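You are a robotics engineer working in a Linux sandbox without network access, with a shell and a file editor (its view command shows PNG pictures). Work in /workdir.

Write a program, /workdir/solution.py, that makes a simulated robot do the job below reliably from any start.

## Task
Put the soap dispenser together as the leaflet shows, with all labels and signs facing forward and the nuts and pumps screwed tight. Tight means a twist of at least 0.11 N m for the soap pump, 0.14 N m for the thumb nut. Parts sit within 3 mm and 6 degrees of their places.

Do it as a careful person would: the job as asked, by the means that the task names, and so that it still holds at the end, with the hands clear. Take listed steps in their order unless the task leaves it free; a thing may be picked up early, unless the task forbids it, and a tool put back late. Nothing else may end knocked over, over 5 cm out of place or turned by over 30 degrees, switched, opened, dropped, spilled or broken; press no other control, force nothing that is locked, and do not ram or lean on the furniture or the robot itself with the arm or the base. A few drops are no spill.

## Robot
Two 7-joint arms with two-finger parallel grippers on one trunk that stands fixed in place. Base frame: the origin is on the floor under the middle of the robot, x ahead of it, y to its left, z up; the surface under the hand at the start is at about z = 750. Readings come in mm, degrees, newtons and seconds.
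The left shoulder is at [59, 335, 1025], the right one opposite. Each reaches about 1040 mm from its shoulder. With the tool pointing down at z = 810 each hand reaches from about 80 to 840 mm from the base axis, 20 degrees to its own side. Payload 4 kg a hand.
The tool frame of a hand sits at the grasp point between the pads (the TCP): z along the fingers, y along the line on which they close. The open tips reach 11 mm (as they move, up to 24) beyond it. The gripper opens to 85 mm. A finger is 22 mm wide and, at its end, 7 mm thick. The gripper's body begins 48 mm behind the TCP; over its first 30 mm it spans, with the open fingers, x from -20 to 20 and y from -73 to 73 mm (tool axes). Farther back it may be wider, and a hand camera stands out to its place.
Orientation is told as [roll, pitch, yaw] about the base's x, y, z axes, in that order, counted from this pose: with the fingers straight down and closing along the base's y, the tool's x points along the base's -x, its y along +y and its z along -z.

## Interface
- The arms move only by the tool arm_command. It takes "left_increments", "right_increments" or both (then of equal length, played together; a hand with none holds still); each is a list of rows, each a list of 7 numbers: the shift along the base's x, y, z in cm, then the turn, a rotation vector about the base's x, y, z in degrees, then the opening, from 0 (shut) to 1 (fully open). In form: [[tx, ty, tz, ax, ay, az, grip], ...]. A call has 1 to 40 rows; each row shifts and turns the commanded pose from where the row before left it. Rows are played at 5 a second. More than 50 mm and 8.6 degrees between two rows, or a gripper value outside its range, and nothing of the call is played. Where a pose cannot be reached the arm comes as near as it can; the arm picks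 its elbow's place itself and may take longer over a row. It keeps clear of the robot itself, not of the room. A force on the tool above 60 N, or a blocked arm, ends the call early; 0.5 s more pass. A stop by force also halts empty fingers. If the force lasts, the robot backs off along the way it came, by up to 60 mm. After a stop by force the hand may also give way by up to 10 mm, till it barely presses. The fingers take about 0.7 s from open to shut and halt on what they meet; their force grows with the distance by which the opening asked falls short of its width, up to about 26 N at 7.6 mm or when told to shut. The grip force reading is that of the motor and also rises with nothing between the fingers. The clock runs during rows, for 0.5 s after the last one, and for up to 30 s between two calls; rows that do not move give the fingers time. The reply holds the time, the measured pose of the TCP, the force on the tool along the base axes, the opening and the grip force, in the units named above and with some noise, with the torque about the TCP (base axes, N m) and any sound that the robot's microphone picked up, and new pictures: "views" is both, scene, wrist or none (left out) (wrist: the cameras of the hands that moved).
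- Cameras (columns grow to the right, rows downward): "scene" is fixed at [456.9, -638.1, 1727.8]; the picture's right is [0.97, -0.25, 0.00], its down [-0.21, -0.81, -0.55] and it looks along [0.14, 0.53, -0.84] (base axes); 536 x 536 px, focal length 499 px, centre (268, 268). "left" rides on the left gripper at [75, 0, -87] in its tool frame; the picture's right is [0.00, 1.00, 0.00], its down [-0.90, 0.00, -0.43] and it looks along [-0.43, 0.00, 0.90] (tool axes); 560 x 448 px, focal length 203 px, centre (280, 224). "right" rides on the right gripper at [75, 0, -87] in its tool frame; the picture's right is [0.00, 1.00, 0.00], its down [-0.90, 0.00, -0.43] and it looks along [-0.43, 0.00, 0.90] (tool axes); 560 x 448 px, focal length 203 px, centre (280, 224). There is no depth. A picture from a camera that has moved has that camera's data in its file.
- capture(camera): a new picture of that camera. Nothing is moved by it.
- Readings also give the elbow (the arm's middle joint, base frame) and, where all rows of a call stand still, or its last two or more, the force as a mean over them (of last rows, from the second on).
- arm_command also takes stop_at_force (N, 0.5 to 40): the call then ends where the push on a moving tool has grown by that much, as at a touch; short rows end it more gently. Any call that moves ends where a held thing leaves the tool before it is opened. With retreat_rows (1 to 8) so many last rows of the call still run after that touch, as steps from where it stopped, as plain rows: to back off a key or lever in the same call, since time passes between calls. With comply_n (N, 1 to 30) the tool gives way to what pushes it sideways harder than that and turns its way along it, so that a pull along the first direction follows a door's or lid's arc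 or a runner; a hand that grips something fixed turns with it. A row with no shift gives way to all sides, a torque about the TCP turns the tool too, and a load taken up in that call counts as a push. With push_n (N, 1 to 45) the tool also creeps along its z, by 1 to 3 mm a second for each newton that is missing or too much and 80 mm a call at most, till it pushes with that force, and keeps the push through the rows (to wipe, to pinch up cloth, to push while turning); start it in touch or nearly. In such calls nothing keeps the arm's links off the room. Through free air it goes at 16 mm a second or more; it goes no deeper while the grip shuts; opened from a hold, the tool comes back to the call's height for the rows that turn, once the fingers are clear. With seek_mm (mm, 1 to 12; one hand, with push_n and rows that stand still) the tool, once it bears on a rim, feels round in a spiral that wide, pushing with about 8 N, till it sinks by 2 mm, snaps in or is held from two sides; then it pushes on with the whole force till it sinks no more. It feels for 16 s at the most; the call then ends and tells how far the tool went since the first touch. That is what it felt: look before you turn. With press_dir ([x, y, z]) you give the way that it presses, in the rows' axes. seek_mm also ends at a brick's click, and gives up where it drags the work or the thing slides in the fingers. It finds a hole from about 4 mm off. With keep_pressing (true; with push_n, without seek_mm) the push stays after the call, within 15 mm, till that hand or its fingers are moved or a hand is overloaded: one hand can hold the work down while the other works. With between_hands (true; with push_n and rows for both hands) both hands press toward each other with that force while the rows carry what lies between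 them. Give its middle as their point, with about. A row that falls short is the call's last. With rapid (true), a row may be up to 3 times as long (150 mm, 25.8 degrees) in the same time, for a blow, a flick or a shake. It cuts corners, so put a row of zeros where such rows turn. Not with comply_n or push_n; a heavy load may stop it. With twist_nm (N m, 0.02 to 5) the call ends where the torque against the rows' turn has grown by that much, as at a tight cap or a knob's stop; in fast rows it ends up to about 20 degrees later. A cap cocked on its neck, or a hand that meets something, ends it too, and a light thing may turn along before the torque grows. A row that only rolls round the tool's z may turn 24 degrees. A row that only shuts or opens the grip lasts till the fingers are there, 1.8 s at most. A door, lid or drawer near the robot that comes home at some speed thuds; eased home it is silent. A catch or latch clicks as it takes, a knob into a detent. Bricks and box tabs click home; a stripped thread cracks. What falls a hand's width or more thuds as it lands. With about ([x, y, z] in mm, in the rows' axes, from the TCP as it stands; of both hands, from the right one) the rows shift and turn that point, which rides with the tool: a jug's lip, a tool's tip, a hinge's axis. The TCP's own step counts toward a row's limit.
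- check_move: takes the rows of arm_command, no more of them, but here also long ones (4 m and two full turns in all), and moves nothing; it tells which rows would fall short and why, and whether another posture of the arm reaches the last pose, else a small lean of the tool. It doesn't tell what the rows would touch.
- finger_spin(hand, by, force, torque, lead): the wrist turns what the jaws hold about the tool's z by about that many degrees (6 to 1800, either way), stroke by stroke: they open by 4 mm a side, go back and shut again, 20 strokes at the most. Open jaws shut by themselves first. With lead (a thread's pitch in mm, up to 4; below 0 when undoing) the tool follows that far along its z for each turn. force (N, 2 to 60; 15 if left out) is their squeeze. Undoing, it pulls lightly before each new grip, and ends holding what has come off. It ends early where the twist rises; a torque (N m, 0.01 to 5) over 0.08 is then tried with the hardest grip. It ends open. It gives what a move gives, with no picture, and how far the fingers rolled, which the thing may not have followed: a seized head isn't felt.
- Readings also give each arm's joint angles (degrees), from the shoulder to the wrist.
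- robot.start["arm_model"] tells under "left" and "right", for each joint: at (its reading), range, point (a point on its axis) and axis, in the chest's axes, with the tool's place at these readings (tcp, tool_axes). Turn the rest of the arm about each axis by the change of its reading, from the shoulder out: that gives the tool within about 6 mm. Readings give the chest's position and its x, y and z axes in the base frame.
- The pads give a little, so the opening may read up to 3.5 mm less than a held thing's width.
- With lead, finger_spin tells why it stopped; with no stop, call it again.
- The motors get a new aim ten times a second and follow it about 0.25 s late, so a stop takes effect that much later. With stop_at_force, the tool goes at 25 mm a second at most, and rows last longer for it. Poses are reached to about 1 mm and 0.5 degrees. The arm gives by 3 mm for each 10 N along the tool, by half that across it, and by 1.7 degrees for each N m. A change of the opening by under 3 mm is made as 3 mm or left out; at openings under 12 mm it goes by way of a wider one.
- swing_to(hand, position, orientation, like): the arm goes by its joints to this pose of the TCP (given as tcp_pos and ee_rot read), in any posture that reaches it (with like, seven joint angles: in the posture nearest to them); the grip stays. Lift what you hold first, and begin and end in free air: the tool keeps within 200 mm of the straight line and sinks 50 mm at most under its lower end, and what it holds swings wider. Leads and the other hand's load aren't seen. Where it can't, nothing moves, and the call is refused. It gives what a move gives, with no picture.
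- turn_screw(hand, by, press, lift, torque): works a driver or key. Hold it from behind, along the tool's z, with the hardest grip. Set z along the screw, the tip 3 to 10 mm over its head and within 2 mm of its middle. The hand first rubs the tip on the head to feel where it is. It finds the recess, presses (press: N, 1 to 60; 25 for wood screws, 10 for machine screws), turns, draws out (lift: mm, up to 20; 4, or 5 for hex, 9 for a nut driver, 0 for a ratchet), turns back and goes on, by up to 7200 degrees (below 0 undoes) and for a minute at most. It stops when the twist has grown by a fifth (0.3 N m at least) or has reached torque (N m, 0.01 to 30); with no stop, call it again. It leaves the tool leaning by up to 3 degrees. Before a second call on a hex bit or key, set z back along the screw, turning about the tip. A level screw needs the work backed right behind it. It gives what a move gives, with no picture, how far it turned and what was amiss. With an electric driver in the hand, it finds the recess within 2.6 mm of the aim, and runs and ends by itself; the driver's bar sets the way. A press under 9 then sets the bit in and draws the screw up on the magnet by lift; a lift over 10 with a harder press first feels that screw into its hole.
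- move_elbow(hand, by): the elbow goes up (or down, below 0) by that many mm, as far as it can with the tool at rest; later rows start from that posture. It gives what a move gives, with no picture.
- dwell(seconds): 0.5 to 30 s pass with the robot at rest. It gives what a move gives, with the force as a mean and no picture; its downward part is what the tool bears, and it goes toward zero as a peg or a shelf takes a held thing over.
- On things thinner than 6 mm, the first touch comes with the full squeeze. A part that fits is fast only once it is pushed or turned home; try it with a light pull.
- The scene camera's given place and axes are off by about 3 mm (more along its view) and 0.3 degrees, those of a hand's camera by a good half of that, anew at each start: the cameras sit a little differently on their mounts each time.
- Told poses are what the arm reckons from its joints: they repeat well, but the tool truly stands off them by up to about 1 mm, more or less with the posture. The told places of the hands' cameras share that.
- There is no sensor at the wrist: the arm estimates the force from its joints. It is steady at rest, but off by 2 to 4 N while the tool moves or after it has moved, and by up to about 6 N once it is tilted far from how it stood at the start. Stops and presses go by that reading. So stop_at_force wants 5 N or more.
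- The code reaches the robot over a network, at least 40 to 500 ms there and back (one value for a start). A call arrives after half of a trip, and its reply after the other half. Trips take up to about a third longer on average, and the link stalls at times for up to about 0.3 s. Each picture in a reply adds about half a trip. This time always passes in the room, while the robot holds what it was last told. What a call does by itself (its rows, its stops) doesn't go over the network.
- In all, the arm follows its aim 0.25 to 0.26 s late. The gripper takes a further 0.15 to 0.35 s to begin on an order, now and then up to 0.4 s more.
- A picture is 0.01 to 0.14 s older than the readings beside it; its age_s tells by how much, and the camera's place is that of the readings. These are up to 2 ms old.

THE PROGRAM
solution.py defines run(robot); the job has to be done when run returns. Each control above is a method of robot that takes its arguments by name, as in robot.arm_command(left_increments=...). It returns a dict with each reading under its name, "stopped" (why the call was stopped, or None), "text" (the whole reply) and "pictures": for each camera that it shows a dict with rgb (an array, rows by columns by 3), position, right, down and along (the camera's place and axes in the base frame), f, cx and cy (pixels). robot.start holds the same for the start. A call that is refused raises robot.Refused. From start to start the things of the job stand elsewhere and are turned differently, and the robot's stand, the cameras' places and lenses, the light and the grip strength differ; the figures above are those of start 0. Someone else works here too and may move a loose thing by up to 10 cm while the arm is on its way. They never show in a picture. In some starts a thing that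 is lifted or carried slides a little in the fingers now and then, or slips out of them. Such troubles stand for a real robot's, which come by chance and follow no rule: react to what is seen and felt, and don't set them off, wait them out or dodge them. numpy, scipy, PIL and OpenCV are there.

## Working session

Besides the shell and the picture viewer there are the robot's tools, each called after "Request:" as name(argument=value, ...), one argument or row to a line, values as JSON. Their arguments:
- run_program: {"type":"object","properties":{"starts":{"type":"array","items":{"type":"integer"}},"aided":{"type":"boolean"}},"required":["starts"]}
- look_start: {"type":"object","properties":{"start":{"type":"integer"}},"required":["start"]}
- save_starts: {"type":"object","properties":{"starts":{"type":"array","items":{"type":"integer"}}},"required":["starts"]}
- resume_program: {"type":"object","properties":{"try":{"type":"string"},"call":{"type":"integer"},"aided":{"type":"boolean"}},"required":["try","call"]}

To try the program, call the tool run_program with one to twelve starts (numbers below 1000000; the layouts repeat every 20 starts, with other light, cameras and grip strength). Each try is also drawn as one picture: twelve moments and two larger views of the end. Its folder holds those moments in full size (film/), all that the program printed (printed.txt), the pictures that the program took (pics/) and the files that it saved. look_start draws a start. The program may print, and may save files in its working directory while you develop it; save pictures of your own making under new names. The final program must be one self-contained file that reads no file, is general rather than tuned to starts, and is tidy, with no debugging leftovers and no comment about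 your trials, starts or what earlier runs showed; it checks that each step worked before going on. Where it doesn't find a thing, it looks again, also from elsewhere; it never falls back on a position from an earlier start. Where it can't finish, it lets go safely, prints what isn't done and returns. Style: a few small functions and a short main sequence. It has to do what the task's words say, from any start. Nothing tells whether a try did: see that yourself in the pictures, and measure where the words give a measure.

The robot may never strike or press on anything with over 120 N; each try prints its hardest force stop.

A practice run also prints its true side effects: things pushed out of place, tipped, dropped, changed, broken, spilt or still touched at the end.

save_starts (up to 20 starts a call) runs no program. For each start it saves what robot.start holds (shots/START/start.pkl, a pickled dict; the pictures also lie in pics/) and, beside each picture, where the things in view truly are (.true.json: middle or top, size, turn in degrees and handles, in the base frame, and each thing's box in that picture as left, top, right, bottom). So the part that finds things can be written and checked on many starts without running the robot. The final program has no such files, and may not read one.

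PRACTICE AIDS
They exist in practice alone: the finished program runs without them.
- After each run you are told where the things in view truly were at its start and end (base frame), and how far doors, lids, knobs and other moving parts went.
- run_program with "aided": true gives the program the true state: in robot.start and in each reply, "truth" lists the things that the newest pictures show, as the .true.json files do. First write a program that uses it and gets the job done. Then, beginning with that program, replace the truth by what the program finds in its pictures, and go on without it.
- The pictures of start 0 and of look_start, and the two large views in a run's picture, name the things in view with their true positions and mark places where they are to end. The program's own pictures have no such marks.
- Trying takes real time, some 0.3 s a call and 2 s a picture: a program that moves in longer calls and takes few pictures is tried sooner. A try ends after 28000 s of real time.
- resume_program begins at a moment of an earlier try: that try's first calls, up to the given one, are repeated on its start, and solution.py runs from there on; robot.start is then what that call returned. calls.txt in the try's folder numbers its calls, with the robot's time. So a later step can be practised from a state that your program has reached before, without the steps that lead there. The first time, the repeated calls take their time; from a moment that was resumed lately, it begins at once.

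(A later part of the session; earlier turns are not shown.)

```bash
cd /workdir && cat src/f_arm* src/g_bench*
```

```text
# ---------------------------------------------------------------- moving

SAFE = 950
DOWN = frame(turn=(0, 180, 0))
STILL = np.zeros(6)


def upright(position, yaw):
    return frame(position) @ spin(yaw) @ DOWN


def attitude(tool):
    """A tool's pose as six numbers: its position, how it leans, and its yaw."""
    lean = tipping(-UP, tool[:3, 2])
    level = frame(turn=-lean) @ tool
    return np.r_[tool[:3, 3], lean[:2], np.degrees(np.arctan2(-level[0, 1], level[1, 1]))]


class Arm:
    """One arm with its camera, and the part that it holds."""

    def __init__(self, robot, side):
        self.robot, self.side, self.sign = robot, side, 1 if side == "left" else -1
        self.shoulder, self.mount, self.white = SHOULDERS[side], MOUNT, None
        self.aim, self.opening, self.part, self.hold, self.width = frame(), 85, None, None, 0
        self.read(robot.start)

    def read(self, reply):
        position, angles, self.gap, joints = (
            reply[f"{self.side}_{name}"] for name in ("tcp_pos", "ee_rot", "finger_gap", "joint angles"))
        self.tool = frame(position, Rotation.from_euler("xyz", angles, degrees=True).as_rotvec(degrees=True)) @ DOWN
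        self.reply, self.roll = reply, -self.sign * joints[6]
        if reply.get("stopped") or max(apart(self.aim, self.tool)) > 2:
            self.aim = self.tool
        if self.part:
            self.part.pose = self.tool @ self.hold
        if self.part and self.gap < self.width - 5:
            self.part.pose, self.part = None, None
            raise Trouble("it slipped out of the fingers")
        return reply.get("stopped")

    def posture(self, tool):
        """About how the wrist would be rolled and bent at a pose, and how far from the shoulder it would be."""
        wrist = apply(tool, (0, 0, -310)) - self.shoulder
        stretch, ahead = norm(wrist), unit(wrist)
        along, above = (421 ** 2 - 314 ** 2 + stretch ** 2) / (2 * stretch), unit(UP - ahead * ahead[2])
        outward = 0.99 * above + 0.14 * self.sign * unit(np.array([-ahead[1], ahead[0], 0]))
        forearm = unit(wrist - along * ahead - np.sqrt(max(421 ** 2 - along ** 2, 0)) * outward) @ tool[:3, :3]
        return np.degrees(np.arctan2(forearm[1], forearm[0])), np.degrees(np.arccos(forearm[2])), stretch

    def strain(self, tool):
        """How awkward a pose and the way down to it are for the arm; endless if it is out of reach."""
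        roll, bend, stretch = self.posture(tool)
        if bend < 108 and 255 < stretch < 712 and tool[1, 3] * self.sign > -290:
            roll = max(abs(roll), abs(self.posture(lifted(tool, 200))[0])) / 150
            return roll ** 4 + roll ** 12 / 2 + ((stretch - 490) / 200) ** 2
        return np.inf

    def rolled(self, position, roll):
        """The upright pose at which the wrist has a given roll."""
        return upright(position, roll - self.posture(upright(position, 0))[0])

    def lowest(self, tool):
        """The lowest point of the hand and of what it holds."""
        points = hand_shape(round(self.gap), True).corners
        points = apply(tool, np.r_[points, apply(self.hold, self.part.shape.corners)] if self.part else points)
        return points[points[:, 2] < points[:, 2].min() + 1].mean(0)

    def aloft(self, tool, height=SAFE):
        return lifted(tool, max(height - self.lowest(tool)[2], 0))

    def eased(self, tool):
        """A pose that is too far off is leant towards the shoulder, about its lowest point."""
        pivot = self.lowest(tool)
        while self.posture(tool)[2] > 714 and tool[2, 2] < -0.3:
            axis = unit(np.cross(apply(tool, (0, 0, -310)) - pivot, self.shoulder - pivot))
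            tool = frame(pivot, 0.5 * axis) @ frame(-pivot) @ tool
        return tool

    def play(self, rows, **options):
        """Plays rows of shifts and turns, and tells why they were stopped, if they were."""
        for batch in (rows[first:first + 40] for first in range(0, len(rows), 40)):
            for row in batch:
                self.aim = moved(self.aim, row[:3], row[3:])
            batch = [np.r_[row[:3] / 10, row[3:], self.opening / 85].tolist() for row in batch]
            if stopped := self.read(self.robot.arm_command(**{f"{self.side}_increments": batch}, **options)):
                return stopped

    def follow(self, poses, pace=48, **options):
        """Moves through poses and tells whether a touch ended that early."""
        rows, at = [], self.aim
        for pose in map(self.eased, poses):
            shift, turn = between(at, pose)
            count = int(max(norm(shift) / pace, norm(turn) / 8.4)) + 1
            rows, at = rows + [np.r_[shift, turn] / count] * count, pose
        blocked = bool(self.play(rows + [STILL], **options)) or max(apart(self.tool, at)) > (5 if options else 15)
        if blocked and not options:
            raise Trouble("the arm fell short")
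        self.aim = moved(self.aim, *(0.3 * miss for miss in between(self.aim, self.tool)))
        return blocked

    def lower(self, tool, pace=5):
        """Goes to a pose from straight above, and tells whether it touched something first."""
        way = [lifted(tool, z) for z in steps(max(self.tool[2, 3] - tool[2, 3], 0), 0, 25)]
        legs = [way[:1], way] if apart(way[0], self.tool)[0] > 3 else [way]
        return any(self.follow(leg, pace, stop_at_force=8) for leg in legs)

    def feel(self):
        """Presses down lightly and feels around for an opening."""
        self.play([STILL] * 2, push_n=8, seek_mm=5, press_dir=[0, 0, -1])
        self.aim = self.tool

    def check_hold(self, view):
        """Learns how the held part sits in the fingers, if a picture shows that it has slid."""
        part, pads = self.part, self.tool @ frame((0, 0, finger_tip(self.gap) - 6))
        share = fit(part.shape, part.pose, [view], [], pads, (0.2, 0.2, 0.2, 0.01, 0.01, 0.01))[0]
        options = [(share + 1.5 / np.sqrt(len(view.contour(part.shape, part.pose, [])[0]) + 15), part.pose)]
        for drop, tilt in product((0, 3, 6, 10, 15), (0, -3, 3, -7, 7)) if share < 0.6 else ():
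            guess = lifted(pads @ frame(turn=(0, tilt, 0)) @ inv(pads) @ part.pose, -drop)
            share, pose = fit(part.shape, guess, [view], [], pads, (1.5, 0.3, 1, 0.5, 3, part.twist))
            options.append((share - 0.006 * (drop + abs(tilt)), pose))
        part.pose = best(options)[1]
        self.hold = inv(self.tool) @ part.pose
        view.load = [(part.shape, part.pose)]

    def rise(self, height=SAFE):
        if (rest := height - self.lowest(self.tool)[2]) > 5:
            self.follow([lifted(self.aim, z) for z in steps(0, rest, 45)[1:]])

    def travel(self, goal):
        """Goes up, and over everything to above a pose, turning the way round that the wrist allows."""
        self.rise()
        if abs(wrap(self.roll - self.posture(self.tool)[0])) > 25:
            self.unwind()
        start, change = attitude(self.tool), attitude(self.aloft(goal)) - attitude(self.tool)

        def route(turn):
            span = np.r_[change[:5], turn]
            ways = start + np.outer(steps(0, 1, 1 / max(norm(span[:3]) / 45, norm(span[3:]) / 8, 1)), span)
            return [self.aloft(frame(way[:3], (*way[3:5], 0)) @ spin(way[5]) @ DOWN) for way in ways]

        rolls = np.unwrap([self.roll, *(self.posture(tool)[0] for tool in route(wrap(change[5])))], period=360)
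        self.follow(route(wrap(change[5]) - 360 * int(rolls[-1] / 195))[1:])

    def unwind(self):
        """Swings into the usual posture, with the elbow up."""
        self.rise(SAFE + 60)
        angles = Rotation.from_matrix((self.tool @ DOWN)[:3, :3]).as_euler("xyz", degrees=True)
        like = [0, 20, 0, 80, 0, 80, -self.sign * float(self.posture(self.tool)[0])]
        with suppress(self.robot.Refused):
            self.read(self.robot.swing_to(hand=self.side, position=self.tool[:3, 3].tolist(), orientation=angles.tolist(), like=like))

    def park(self):
        spot = upright((430, 510 * self.sign, 1110), 180)
        if apart(self.tool, spot)[0] > 10:
            self.travel(spot)
            self.unwind()

    def set_fingers(self, opening):
        self.opening = opening
        self.play([STILL] * 2)


# ---------------------------------------------------------------- the table

SURE, ENOUGH = 0.55, 0.42
Plan = namedtuple("Plan", "arm grip target")


def crowding(tool, opening, cloud):
    """What it costs to bring the hand straight down past a cloud of points; endless if it would hit one."""
    hand, cost = hand_shape(opening, True), 0
    corners = apply(tool, hand.corners)
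    if corners[:, 2].min() < TABLE + 0.5:
        return np.inf
    points = apply(inv(tool), cloud[((cloud > corners.min(0) - 15) & (cloud < corners.max(0) + (15, 15, 999))).all(1)])
    for margin, price in (12, 0.5), (6, 1), (3, 2), (1.5, 3), (0, 25), (-2.5, np.inf):
        points = points[hand.hides(apply(inv(tool), tool[:3, 3] - 1e5 * UP), points, margin)]
        cost += price if len(points) else 0
    return cost


class Bench:
    """Both arms, and what is known of the things on the table."""

    def __init__(self, robot):
        self.arms = [Arm(robot, side) for side in ("left", "right")]
        self.active, self.refused = None, robot.Refused
        self.stand = stand = Thing("stand", STAND)
        board, rack, self.rest = Thing("refill board", BOARD), Thing("pump board", RACK), Thing("plate rest", REST)
        kinds = ("shampoo", GREEN, -70), ("conditioner", ORANGE, 0), ("body wash", PURPLE, 70)
        self.plate = Plate("lock plate", None, stand, (0, 16, 118), self.rest)
        self.parts = [*(Bottle(f"{kind} refill", colour, stand, (x, 16, 12), board) for kind, colour, x in kinds),
                      self.plate,
                      Nut("left thumb nut", GOLD, stand, (-125, 16, 126), rack),
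                      Nut("right thumb nut", GOLD, stand, (125, 16, 126), rack),
                      *(Pump(f"{kind} pump", BLACK, stand, (x, 16, 132), rack) for kind, _, x in kinds),
                      *(Sign(f"{kind} sign", colour, stand, (x, -35, 12), board) for kind, colour, x in kinds)]
        self.things = [self.stand, board, rack, Thing("leaflet", LEAFLET), *self.parts, self.rest]

    def others(self, *skipped):
        held = [arm.part for arm in self.arms]
        return [(thing.shape, thing.pose) for thing in self.things if thing.pose is not None and thing not in (*skipped, *held)]

    def cloud(self, *skipped):
        """Points on the tops of the things."""
        points = np.concatenate([np.zeros((0, 3))] + [apply(pose, shape.cloud) for shape, pose in self.others(*skipped)])
        points = points[np.argsort(-points[:, 2])]
        return points[np.unique(points[:, :2] // 0.7 @ (1e4, 1), return_index=True)[1]]

    def move(self, thing, pose):
        for rider in self.parts:
            if rider.base is thing and rider.pose is not None:
                rider.pose = pose @ inv(thing.pose) @ rider.pose
        thing.pose = pose

    def use(self, arm):
        self.arms[arm.sign > 0].park()
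        self.active = arm
        return arm

    def park(self):
        for arm in self.arms:
            arm.park()
        return True

    def look(self, arm):
        arm.play([STILL], views="wrist")
        view = View(arm, arm.reply["pictures"][arm.side])
        if arm.part:
            arm.check_hold(view)
        return view

    def look_from(self, arm, tool, opening=85):
        self.use(arm).rise()
        arm.opening = opening
        arm.travel(tool)
        if arm.tool[2, 3] > tool[2, 3] + 10 and arm.lower(tool):
            raise Trouble("something is in the way")
        return self.look(arm)

    def in_sight(self, thing, views):
        """Whether enough of a thing should show for a fit."""
        count = sum(len(view.contour(thing.shape, thing.pose, self.others(thing))[0]) for view in views)
        return count > (25 if thing.loose else 100)

    def find(self, thing, views):
        """Fits a thing where it is expected or else anywhere on the table, and tells whether it was found."""
        others = self.others(thing)
        quality, pose = best(judge(thing, guess, views, others) for guess in thing.expected())
        if quality < SURE and not thing.tightened:
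            rival = best(judge(thing, guess, views, others) for rest in thing.rests for guess in sweep(thing, *rest, views))
            quality, pose = rival if rival[0] > quality + 0.06 else (quality, pose)
        if quality > ENOUGH:
            self.move(thing, pose)
        return quality > ENOUGH

    def orient(self, part, views):
        """Picks the likeliest of a part's lookalike poses, and tells whether it is clearly the one."""
        others = self.others(part)
        options = [judge(part, pose, views, others) for pose in part.lookalikes(part.pose)]
        options = [(quality + 0.25 * marking(part, pose, views, others) - 0.02 * (apart(pose, part.pose)[1] > 12), pose)
                   for quality, pose in options if quality > best(options)[0] - (0.12 if isinstance(part, Nut) else 1)]
        merit, part.pose = best(options)
        facing = part.pose[:3, :3] @ part.facing
        return merit > best([option for option in options if option[1][:3, :3] @ part.facing @ facing < 0.5])[0] + 0.1

    def overview(self):
        views = []
        for arm in self.arms:
            own = [self.look_from(arm, upright((x, y * arm.sign, 1060), yaw * arm.sign))
                   for x, y, yaw in ((450, 120, 90), (540, 260, 180), (450, 330, 270))]
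            table = grid(steps(330, 600, 10), steps(-200, 150, 10), [TABLE])
            arm.white = np.median(np.concatenate([view.probe(view.rgb, table, []) for view in own]), 0)
            views += own
        return views

    def calibrate(self, arm, views):
        things = [thing for thing in self.things[:3] if self.find(thing, views)]
        close = [self.look_from(arm, arm.rolled(self.stand.pose[:3, 3] + 225 * UP, roll * arm.sign), opening)
                 for roll, opening in ((120, 85), (0, 50), (-120, 20))]
        calibrate(arm, things, close + [view for view in views if view.arm is arm], self.others)

    def survey(self):
        """Looks over the whole table and finds everything that is not on the stand yet."""
        views = self.overview()
        if not self.find(self.stand, views):
            raise Trouble("the stand is not to be seen")
        for arm in self.arms[::-1]:
            if arm.mount is MOUNT:
                self.calibrate(arm, views)
        self.find(self.stand, views)
        for thing in self.things[1:-1]:
            if thing.base is not self.stand and not self.find(thing, views):
                thing.pose = None
        for part in self.parts:
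            if part.base is not self.stand and part.pose is not None:
                self.orient(part, views)
                self.seat(part)
        if self.rest.pose is None and self.plate.pose is not None:
            self.rest.pose = lifted(self.plate.pose, TABLE - self.plate.pose[2, 3])
        return True

    def seat(self, part):
        """Notes what a part stands on."""
        points = apply(part.pose, part.shape.cloud)
        touched = (base for base in (self.stand, part.store)
                   if base.pose is not None and base.shape.distance(apply(inv(base.pose), points)).min() < 2.5)
        part.base = self.stand if part.in_place() else next(touched, None)

    def vantages(self, part):
        """Poses from which to see a part from all round: first from safely above, then from as low as there is room."""
        middle, cloud = apply(part.pose, part.middle), self.cloud()
        arm = min(self.arms, key=lambda arm: arm.posture(upright(middle, 0))[2] - 80 * (arm is self.active))
        for rolls, heights in ((110, -110, 0), [975]), ((-50, 50, 145, -145, 0), steps(middle[2] + 70, 975, 30)):
            for roll in rolls:
                side = arm.rolled(middle, roll * arm.sign) @ frame((60, 0, 0))
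                tools = (arm.eased(lifted(side, height - middle[2])) for height in heights)
                tool = next((tool for tool in tools if arm.posture(tool)[2] > 260 and crowding(tool, 85, cloud) == 0), None)
                if tool is not None and exposed((tool @ MOUNT)[:3, 3], apply(part.pose, part.core), self.others(part)).mean() > 0.2:
                    yield arm, tool

    def inspect(self, part):
        """Looks at a part from around it until it is clear how it lies. Tells whether it was there."""
        views = []
        for arm, tool in self.vantages(part):
            views.append(self.look_from(arm, tool))
            if len(views) > 1:
                if not all(self.find(thing, views) for thing in (part.base, part) if thing):
                    return False
                if self.orient(part, views):
                    part.refine(views, self.others(part))
                    break
        self.seat(part)
        return len(views) > 1

    def search(self, part):
        """Looks for a part from close by, all over the table."""
        for arm, y, x in product(self.arms[::-1], (430, 260, 90), (620, 380)):
            views = [self.look_from(arm, arm.rolled((x, y * arm.sign, 990), roll)) for roll in (90, -90)]
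            if self.find(part, views) and self.inspect(part):
                return True

    def locate(self, part):
        """Makes sure of where a part is, and searches for it if it has gone."""
        if part.pose is None or not (self.inspect(part) or part.tightened):
            part.pose, part.base = None, None
            self.survey()
            if not (part.pose is not None and self.inspect(part) or self.search(part)):
                raise Trouble("it is nowhere to be seen")

    def easiest(self, part, pose, targets):
        """What it costs at the least to bring a part from a pose to one of some targets, and the plan for that."""
        cloud = self.cloud(part)

        def room(grip, at):
            failures = sum(np.allclose(at @ grip.pose, tool, atol=(0.4, 0.4, 0.4, 60)) for tool in part.tried)
            return crowding(at @ grip.pose, grip.opening, np.r_[cloud, apply(at, part.shape.cloud)]) + 2 * failures

        options, least, easiest = [], np.inf, None
        for arm, grip in product(self.arms, part.grips if targets else []):
            if (cost := grip.cost + arm.strain(pose @ grip.pose)) < np.inf and (cost := cost + room(grip, pose)) < np.inf:
                options += [(cost + to.cost + arm.strain(to.pose @ grip.pose), Plan(arm, grip, to)) for to in targets]
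        for cost, plan in sorted(options, key=lambda option: option[0]):
            if cost < least and (cost := cost + room(plan.grip, plan.target.pose)) < least:
                least, easiest = cost, plan
        return least, easiest

    def plan(self, part):
        """How to bring a part to its place, or else to a free spot from which that is easier."""
        cost, plan = self.easiest(part, part.pose, part.targets())
        if cost > 25 and part.store.pose is not None:
            nearby, spots = self.cloud(part, part.store), []
            for spot in part.spots():
                back = inv(spot.pose)
                taken = part.shape.hides(apply(back, spot.pose[:3, 3] - 1e5 * UP), apply(back, nearby), 12).any()
                if not taken and max(apart(spot.pose, part.pose)) > 15:
                    spots.append(spot._replace(cost=self.easiest(part, spot.pose, part.targets())[0]) if part.holders else spot)
            detour, other = self.easiest(part, part.pose, spots)
            plan = other if detour + 10 < cost else plan
        if not plan:
            raise Trouble("there is no room to take it")
        return plan
```

```bash
cd /workdir && cat src/h_job*; cat dev/debug.py; cat dev/seg.sh dev/sum.sh dev/ed.py
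```

```text
# ---------------------------------------------------------------- the job

def home_in(bench, arm, thing, place, height):
    """Brings the hand to a height above a place on a thing, watching that thing on the way. Returns the tool's goal."""
    hold, sidestep = (lambda: arm.hold, arm.part.sidestep) if arm.part else (frame, 0)
    for _ in range(4 if arm.part else 1):
        views = []
        for side, raised in (sidestep, arm.aloft), (-sidestep, partial(lifted, height=height)):
            before = thing.pose
            views.append(bench.look_from(arm, raised(before @ place @ inv(hold()) @ frame((0, side, 0))), arm.opening))
            if bench.in_sight(thing, views) and not bench.find(thing, views):
                raise Trouble(f"the {thing.name} is not where it was")
            if max(apart(before, thing.pose, place[:3, 3])) > 8:
                break
        else:
            return thing.pose @ place @ inv(hold())
    raise Trouble(f"the {thing.name} has been moved")


def approach(bench, arm, part, grip, guide):
    """Brings the open hand closely over a part, steering by the part itself or by its base. Returns the tool's goal."""
    bench.use(arm).set_fingers(grip.opening)
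    tool, top = part.pose @ grip.pose, apply(part.pose, part.shape.corners)[:, 2].max()
    return home_in(bench, arm, guide, inv(guide.pose) @ tool, top + 15 - arm.lowest(tool)[2])


def grasp(arm, goal, grip):
    if arm.lower(goal) and arm.tool[2, 3] > goal[2, 3] + 2.5:
        raise Trouble("the fingers met something")
    arm.set_fingers(0)
    if abs(arm.gap - grip.width) > 3.5:
        arm.set_fingers(grip.opening)
        raise Trouble("the fingers did not close on it")


def pick(bench, arm, part, grip):
    grasp(arm, approach(bench, arm, part, grip, part.holders and part.base or part), grip)
    arm.hold = inv(arm.tool) @ part.pose
    arm.hold[1, 3] -= apply(arm.hold, part.middle)[1]
    arm.part, arm.width, part.origin, part.base = part, arm.gap, part.pose, None
    if arm.follow([lifted(arm.aim, part.depth + 6)], 5, stop_at_force=16):
        raise Trouble("it is stuck")


def let_go(arm, opening):
    arm.part = None
    arm.set_fingers(opening)
    arm.follow([lifted(arm.aim, 25)], 8)


def insert(arm, goal):
    """Lowers the held part to its goal, feeling for the way in if it catches just short. Tells whether it got there."""
    enough = goal[2, 3] + min(0.6 + arm.part.depth / 3, 3.5)
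    arm.lower(lifted(goal, -7), 2.5)
    if enough < (height := arm.tool[2, 3]) < goal[2, 3] + 15:
        arm.feel()
        if arm.tool[2, 3] < height - 1.5:
            arm.lower(lifted(arm.tool, goal[2, 3] - 7 - arm.tool[2, 3]), 2.5)
    return arm.tool[2, 3] < enough + 1


def put(bench, arm, part, grip, target):
    for x, y in (0, 0), (0, 0), (1.3, 0), (-1.3, 0), (0, 1.3), (0, -1.3):
        if insert(arm, moved(home_in(bench, arm, target.base, target.place, part.depth + 12), (x, y, 0))):
            part.base, part.started, part.tried = target.base, False, []
            return let_go(arm, grip.opening)
    raise Trouble("it does not go in")


def recover(arm):
    """Sets a held part down where it was taken, or else just lets go, and clears off."""
    if arm.part:
        goal = arm.part.origin @ inv(arm.hold)
        arm.travel(goal)
        arm.lower(lifted(goal, -10))
    if arm.opening == 0:
        let_go(arm, min(arm.gap + 12, 85))
    arm.rise()


def roll(arm, angle, lead=0):
    """Turns the tool clockwise about its own axis, following a thread."""
    count, axis = int(abs(angle) / 22) + 1, arm.aim[:3, 2]
    if arm.play([np.r_[axis * lead / 360, axis] * angle / count] * count + [STILL]):
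        raise Trouble("the turn was stopped")


def straddle(bench, part):
    """Brings the open hand over a part on its thread. Returns the arm, the grip and the tool's position for turning."""
    _, arm, grip = best((-abs(arm.posture(part.pose @ grip.pose)[0]) / 300 - arm.strain(arm.rolled(part.pose[:3, 3], 0)), arm, grip)
                        for arm, grip in product(bench.arms, part.grips) if not grip.cost)
    position = approach(bench, arm, part, grip, bench.stand)[:3, 3]
    position[2] = apply(bench.stand.pose @ part.place, grip.pose[:3, 3])[2] + 1
    return arm, grip, position


def wind(arm, part, grip, position, angle):
    """Turns a part on its thread stroke by stroke, clockwise or back. Once it is tight, the fingers slip on it."""
    way, angle = np.sign(angle), abs(angle)
    while angle > 0:
        grasp(arm, upright(position, attitude(arm.aim)[5]), grip)
        stroke = min(angle, max(way * arm.posture(arm.tool)[0] + part.sweep / 2, 10))
        roll(arm, way * stroke, part.lead)
        arm.set_fingers(grip.opening)
        if (angle := angle - stroke) > 0:
            arm.follow([lifted(arm.aim, part.overhang)])
            roll(arm, -way * part.sweep)
    let_go(arm, grip.opening)


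def clinch(arm, top):
    """Turns a nut on with the shut finger tips pressed on it, which twists harder than a grip. Returns how proud it stands."""
    arm.set_fingers(0)
    roll(arm, arm.posture(arm.tool)[0] - 70)
    arm.follow([upright(top + (finger_tip(0) + 3) * UP, attitude(arm.aim)[5])], 8)
    stopped = any(arm.play(rows, push_n=26) for rows in ([STILL] * 5, [np.r_[0, 0, 0, -10 * UP]] * 14 + [STILL]))
    height = arm.tool[2, 3] - finger_tip(0) - top[2]
    arm.play([np.r_[10 * UP, 0, 0, 0]] * 4 + [STILL])
    if stopped:
        raise Trouble("the last turn was stopped")
    return height


def screw_nut(bench, nut):
    arm, grip, position = straddle(bench, nut)
    wind(arm, nut, grip, position, 360 * (nut.thread / nut.lead + 0.6))
    if not -1.5 < clinch(arm, apply(bench.stand.pose @ nut.place, nut.shape.corners[:, 2].max() * UP)) < 2.5:
        raise Trouble("it has not gone down its thread")
    nut.pose, nut.tightened = bench.stand.pose @ nut.place, True
    return True


def screw_pump(bench, pump):
    """The thread has two whole turns and a little more, so the spout is first turned back by that allowance."""
    yaw = pump.offset()[1][2]
    arm, grip, position = straddle(bench, pump)
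    grasp(arm, upright(position + UP, attitude(arm.aim)[5]), grip)
    arm.follow([lifted(arm.aim, 3)], 1.5)
    roll(arm, yaw - pump.allowance)
    pump.started = True
    wind(arm, pump, grip, position, 760)
    pump.pose, pump.tightened = bench.stand.pose @ pump.place, True


def undo_pump(bench, pump):
    """Unscrews a pump that has not ended up right, so that it can be started anew."""
    yaw = pump.offset()[1][2]
    arm, grip, position = straddle(bench, pump)
    if pump.tightened and pump.undone:
        pump.allowance -= np.clip(yaw / 2, -7, 7)
    pump.tightened, pump.undone = False, True
    wind(arm, pump, grip, position, yaw - 1080)
    pump.pose, pump.started = bench.stand.pose @ lifted(pump.place, pump.thread), False


def advance(bench, part):
    """Looks how far a part has got and does the next thing for it. Tells whether it was finished already."""
    bench.locate(part)
    if part.finished():
        return True
    if not (part.tightened or part.in_place()):
        arm, grip, target = bench.plan(part)
        part.tried += [part.pose @ grip.pose, target.pose @ grip.pose]
        pick(bench, arm, part, grip)
        put(bench, arm, part, grip, target)
    elif isinstance(part, Nut):
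        return screw_nut(bench, part)
    else:
        (undo_pump if part.started else screw_pump)(bench, part)


def persist(bench, name, step):
    """Repeats a step until it reports success or has gone wrong three times, and clears off in between."""
    troubles = 0
    for _ in range(8):
        try:
            for arm in bench.arms:
                recover(arm)
            if step():
                return True
        except (Trouble, bench.refused) as trouble:
            print(f"{name}: {trouble}")
            if (troubles := troubles + 1) == 3:
                break
    return False


def assemble(bench):
    """Works through the leaflet's steps; within a step a stubborn part waits for the others. Returns what is left."""
    waiting = list(bench.parts)
    for kind in Bottle, Plate, Nut, Pump, Sign:
        for part in 4 * bench.parts:
            if isinstance(part, kind) and part in waiting and persist(bench, part.name, partial(advance, bench, part)):
                waiting.remove(part)
        if any(isinstance(part, kind) for part in waiting):
            break
    return waiting


def run(robot):
    bench = Bench(robot)
    waiting = assemble(bench) if persist(bench, "survey", bench.survey) else bench.parts
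    persist(bench, "parking", bench.park)
    print("Not done: " + ", ".join(part.name for part in waiting) if waiting else "The dispenser is complete.")


# ================================================================ DEV WRAPPER
import time as _time, pickle as _pickle, traceback as _tb
np.set_printoptions(precision=1, suppress=True, linewidth=200)
_L = open('debug.txt', 'w'); _S = dict(t=0, n=0, truth={}, bench=None, looks=[], calls=[])
def _log(*a): print(f"[{_S['n']} {_S['t']:.0f}s]", *a, file=_L, flush=True)
def _p(T):
    if T is None: return 'None'
    return '%.1f,%.1f,%.1f y%.1f t%.1f' % (*T[:3, 3], np.degrees(np.arctan2(T[1, 0], T[0, 0])), np.degrees(np.arccos(np.clip(T[2, 2], -1, 1))))
def _tool(a): return '%s %.1f,%.1f,%.1f lean %.0f,%.0f yaw %.0f' % (a.side[0], *attitude(a.tool)) + ' roll %.0f/%.0f' % (a.roll, a.posture(a.tool)[0])
_MID = {STAND: (0, 0, 67.5), BOTTLE: (0, 0, 67.5), PLATE: (0, 0, 4), NUT: (0, 0, 7), PUMP: (0, -7.5, -26), SIGN: (0, 0, 14), BOARD: (0, 0, 8), RACK: (0, 0, 59), LEAFLET: (0, 0, 133), REST: (0, 0, 10)}
def _err(thing, pose=None):
    pose = thing.pose if pose is None else pose
    if pose is None: return ''
    key = 'soap pump' if thing.shape is PUMP else 'thumb nut' if thing.shape is NUT else thing.name
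    c = apply(pose, _MID[thing.shape]); T = [t for t in _S['truth'] if key in t['name']]
    if not T: return ''
    t = min(T, key=lambda t: norm(c - t['centre']))
    return 'ERR %s y%.0f T%d' % (c - t['centre'], wrap(np.degrees(np.arctan2(pose[1, 0], pose[0, 0])) - t['yaw']), t['tilt'])
class _Robot:
    def __init__(s, r): s.r = r; s.start = r.start; s.Refused = r.Refused
    def __getattr__(s, name):
        def call(**kw):
            try: r = getattr(s.r, name)(**kw)
            except s.r.Refused as e: _log('REFUSED', name, e); raise
            _S['n'] += 1; _S['t'] = r.get('time', _S['t'])
            if r.get('pictures'): _S['truth'] = r.get('truth', [])
            side = kw.get('hand') or ('left' if 'left_increments' in kw else 'right')
            extra = [l[:170] for l in r['text'].split('\n') if l and not l.startswith(('left_', 'right_', 'chest', 'time', 'stopped', 'strokes')) and 'allow a turn' not in l and 'picture' not in l]
            if r.get('stopped') or extra: _log('   >', name, side[0], (r.get('stopped') or '')[:100], *extra, r.get(side + '_tcp_pos'), 'F', r.get(side + '_ft_force'), r.get(side + '_ft_torque'), 'gap', r.get(side + '_finger_gap'))
            _S['calls'].append((_S['n'], name, side, {k: v for k, v in r.items() if k.startswith(side) or k in ('time', 'stopped')}))
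            return r
        return call
def _wrap(owner, name, before=None, after=None):
    get = owner.get if isinstance(owner, dict) else lambda n: getattr(owner, n)
    f = get(name)
    def g(*a, **k):
        if before: before(*a, **k)
        t0 = _time.process_time(); r = f(*a, **k); _S['cpu'] = _time.process_time() - t0
        if after: after(r, *a, **k)
        return r
    owner.__setitem__(name, g) if isinstance(owner, dict) else setattr(owner, name, g)
_G = globals(); _Q = []
_wrap(_G, 'judge', after=lambda r, *a: _Q.append(r[0]))
_M = []
_wrap(_G, 'marking', after=lambda r, *a: _M.append(r))
_wrap(Bench, '__init__', after=lambda r, b, *a: _S.update(bench=b))
_wrap(Bench, 'find', lambda *a: _Q.clear(), lambda r, b, t, v: _log('  find', t.name, len(v), 'v', r, 'q %.2f/%.2f n%d' % (_Q[0] if _Q else 0, max(_Q, default=0), len(_Q)), _p(t.pose), _err(t), '%.1fs' % _S['cpu']))
_wrap(Bench, 'orient', lambda *a: (_Q.clear(), _M.clear()), lambda r, b, t, v: len(_Q) > 1 and _log('  orient', t.name, r, ' '.join('%.0f/%.0f' % (100 * q, 10 * m) for q, m in zip(_Q, _M)), _p(t.pose), _err(t)))
def _after_look(v, b, a):
    _S['looks'].append(dict(n=_S['n'], side=a.side, tool=a.tool, gap=a.gap, mount=a.mount, white=a.white, held=a.part and a.part.name, hold=a.hold, before=_S['hold'], poses={t.name: t.pose for t in b.things}, truth=_S['truth']))
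    if a.part:
        d = between(_S['hold'], a.hold); _log(' look', _tool(a), *(('HOLD change', *d) if norm(d[0]) > .01 else ()), 'held', _err(a.part))
    else: _log(' look', _tool(a))
_wrap(Bench, 'look', lambda b, a: _S.update(hold=a.hold), _after_look)
_wrap(Bench, 'plan', after=lambda r, b, p: _log('PLAN', p.name, r[0].side, 'grip', attitude(r[1].pose), 'to', r[2].base.name, _p(r[2].place), 'rolls %.0f %.0f' % (r[0].posture(p.pose @ r[1].pose)[0], r[0].posture(r[2].pose @ r[1].pose)[0]), '%.1fs' % _S['cpu']))
_wrap(Part, 'in_place', after=lambda r, p: _log('IN_PLACE', p.name, r, *p.offset()))
_wrap(Bench, 'survey', lambda b: _log('SURVEY'))
_wrap(Arm, 'unwind', lambda a: _log(' unwind', _tool(a), a.reply[a.side + '_joint angles']), lambda r, a: _log('     ->', _tool(a), a.reply[a.side + '_joint angles']))
_wrap(_G, 'pick', after=lambda r, b, a, p, g: _log(' picked', p.name, _tool(a), 'gap', a.gap))
_wrap(_G, 'let_go', lambda a, o: _log(' let go', _tool(a), a.part and _p(inv(_S['bench'].stand.pose) @ a.part.pose)))
for _n in ('screw_nut', 'screw_pump', 'undo_pump'): _wrap(_G, _n, lambda b, p, n=_n: _log(n.upper(), p.name, *p.offset()), lambda r, b, p: _log(' screwed', _tool(b.active)))
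_wrap(Pump, 'finished', after=lambda r, p: p.tightened and _log('FINAL', p.name, r, *p.offset(), _err(p)))
_wrap(Nut, 'finished', after=lambda r, p: p.tightened and _log('FINAL', p.name, r, *p.offset(), _err(p)))
_wrap(_G, 'clinch', lambda a, t: _log(' clinch', t), lambda r, *a: _log('FINAL nut %.1f' % r))
_wrap(_G, 'persist', lambda b, n, *a: (_log('=====', n), _S.setdefault('marks', {}).update({_S['n']: _state(b, n)})), lambda r, b, n, *a: _log('===== done', n, r))
_wrap(_G, 'insert', lambda a, g: _log(' insert goal %.1f,%.1f,%.1f' % tuple(g[:3, 3]), 'aim err', *between(a.aim, a.tool)), lambda r, a, g: _log(' inserted', r, *between(g, a.tool)))
def _state(b, name):
    return dict(name=name, arms=[{k: getattr(a, k) for k in ('mount', 'white', 'opening')} for a in b.arms],
                things=[dict({k: v for k, v in vars(t).items() if k in ('pose', 'origin', 'started', 'tightened')}, base=t.base and t.base.name) for t in b.things])
def _trouble(self, *a):
    Exception.__init__(self, *a); _log('TROUBLE', *a, '@', '<'.join(f.name for f in _tb.extract_stack()[::-1][1:9] if f.name not in ('g', '<listcomp>', '<genexpr>')))
Trouble.__init__ = _trouble
_run = run
def run(robot):
    try: _run(_Robot(robot))
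    except BaseException:
        _log(_tb.format_exc()); print(_tb.format_exc()[-500:])
    finally:
        _log('END cpu %.0f' % _time.process_time()); _pickle.dump(dict(looks=_S['looks'], calls=_S['calls'], marks=_S.get('marks')), open('looks.pkl', 'wb'))
#!/bin/bash
# seg.sh run from to
awk -F'[][ ]' -v a=$2 -v b=$3 '$2>=a && $2<=b' /workdir/runs/$1/debug.txt | sed 's/stopped in row \([0-9]*\) ([a-z]* hand): the force on the tool changed by as much as was asked; the commanded/touch row \1/; s/stopped in row \([0-9]*\) ([a-z]* hand): the torque grew by the amount asked; the commanded pose is now the mea[a-z]*/twist row \1/; s/arm_command //' | grep -v "unwind\|     ->" | cut -c1-${4:-190}
#!/bin/bash
# compact view of a run's log
for d in "$@"; do echo "## $d"; grep -hE "TROUBLE|REFUSED|SURVEY|Error|HOLD|OFFSET|inserted False|done .* False|END|    > |${X:-zzzz}" /workdir/runs/$d/debug.txt | grep -v "changed by as much\|fingers rolled" | cut -c1-${W:-200}; done
import glob
def sub(key,*pairs):
    p=glob.glob(f'/workdir/src/{key}_*.py')[0] if len(key)==1 else key; s=open(p).read()
    for a,b in zip(pairs[::2],pairs[1::2]):
        assert s.count(a)==1,(s.count(a),a)
        s=s.replace(a,b)
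    open(p,'w').write(s)
def cut(key,a,b,new):
    p=glob.glob(f'/workdir/src/{key}_*.py')[0] if len(key)==1 else key; s=open(p).read()
    assert s.count(a)==1,(s.count(a),a)
    i=s.index(a); j=s.index(b,i+1) if b else len(s)
    open(p,'w').write(s[:i]+new+s[j:])
```

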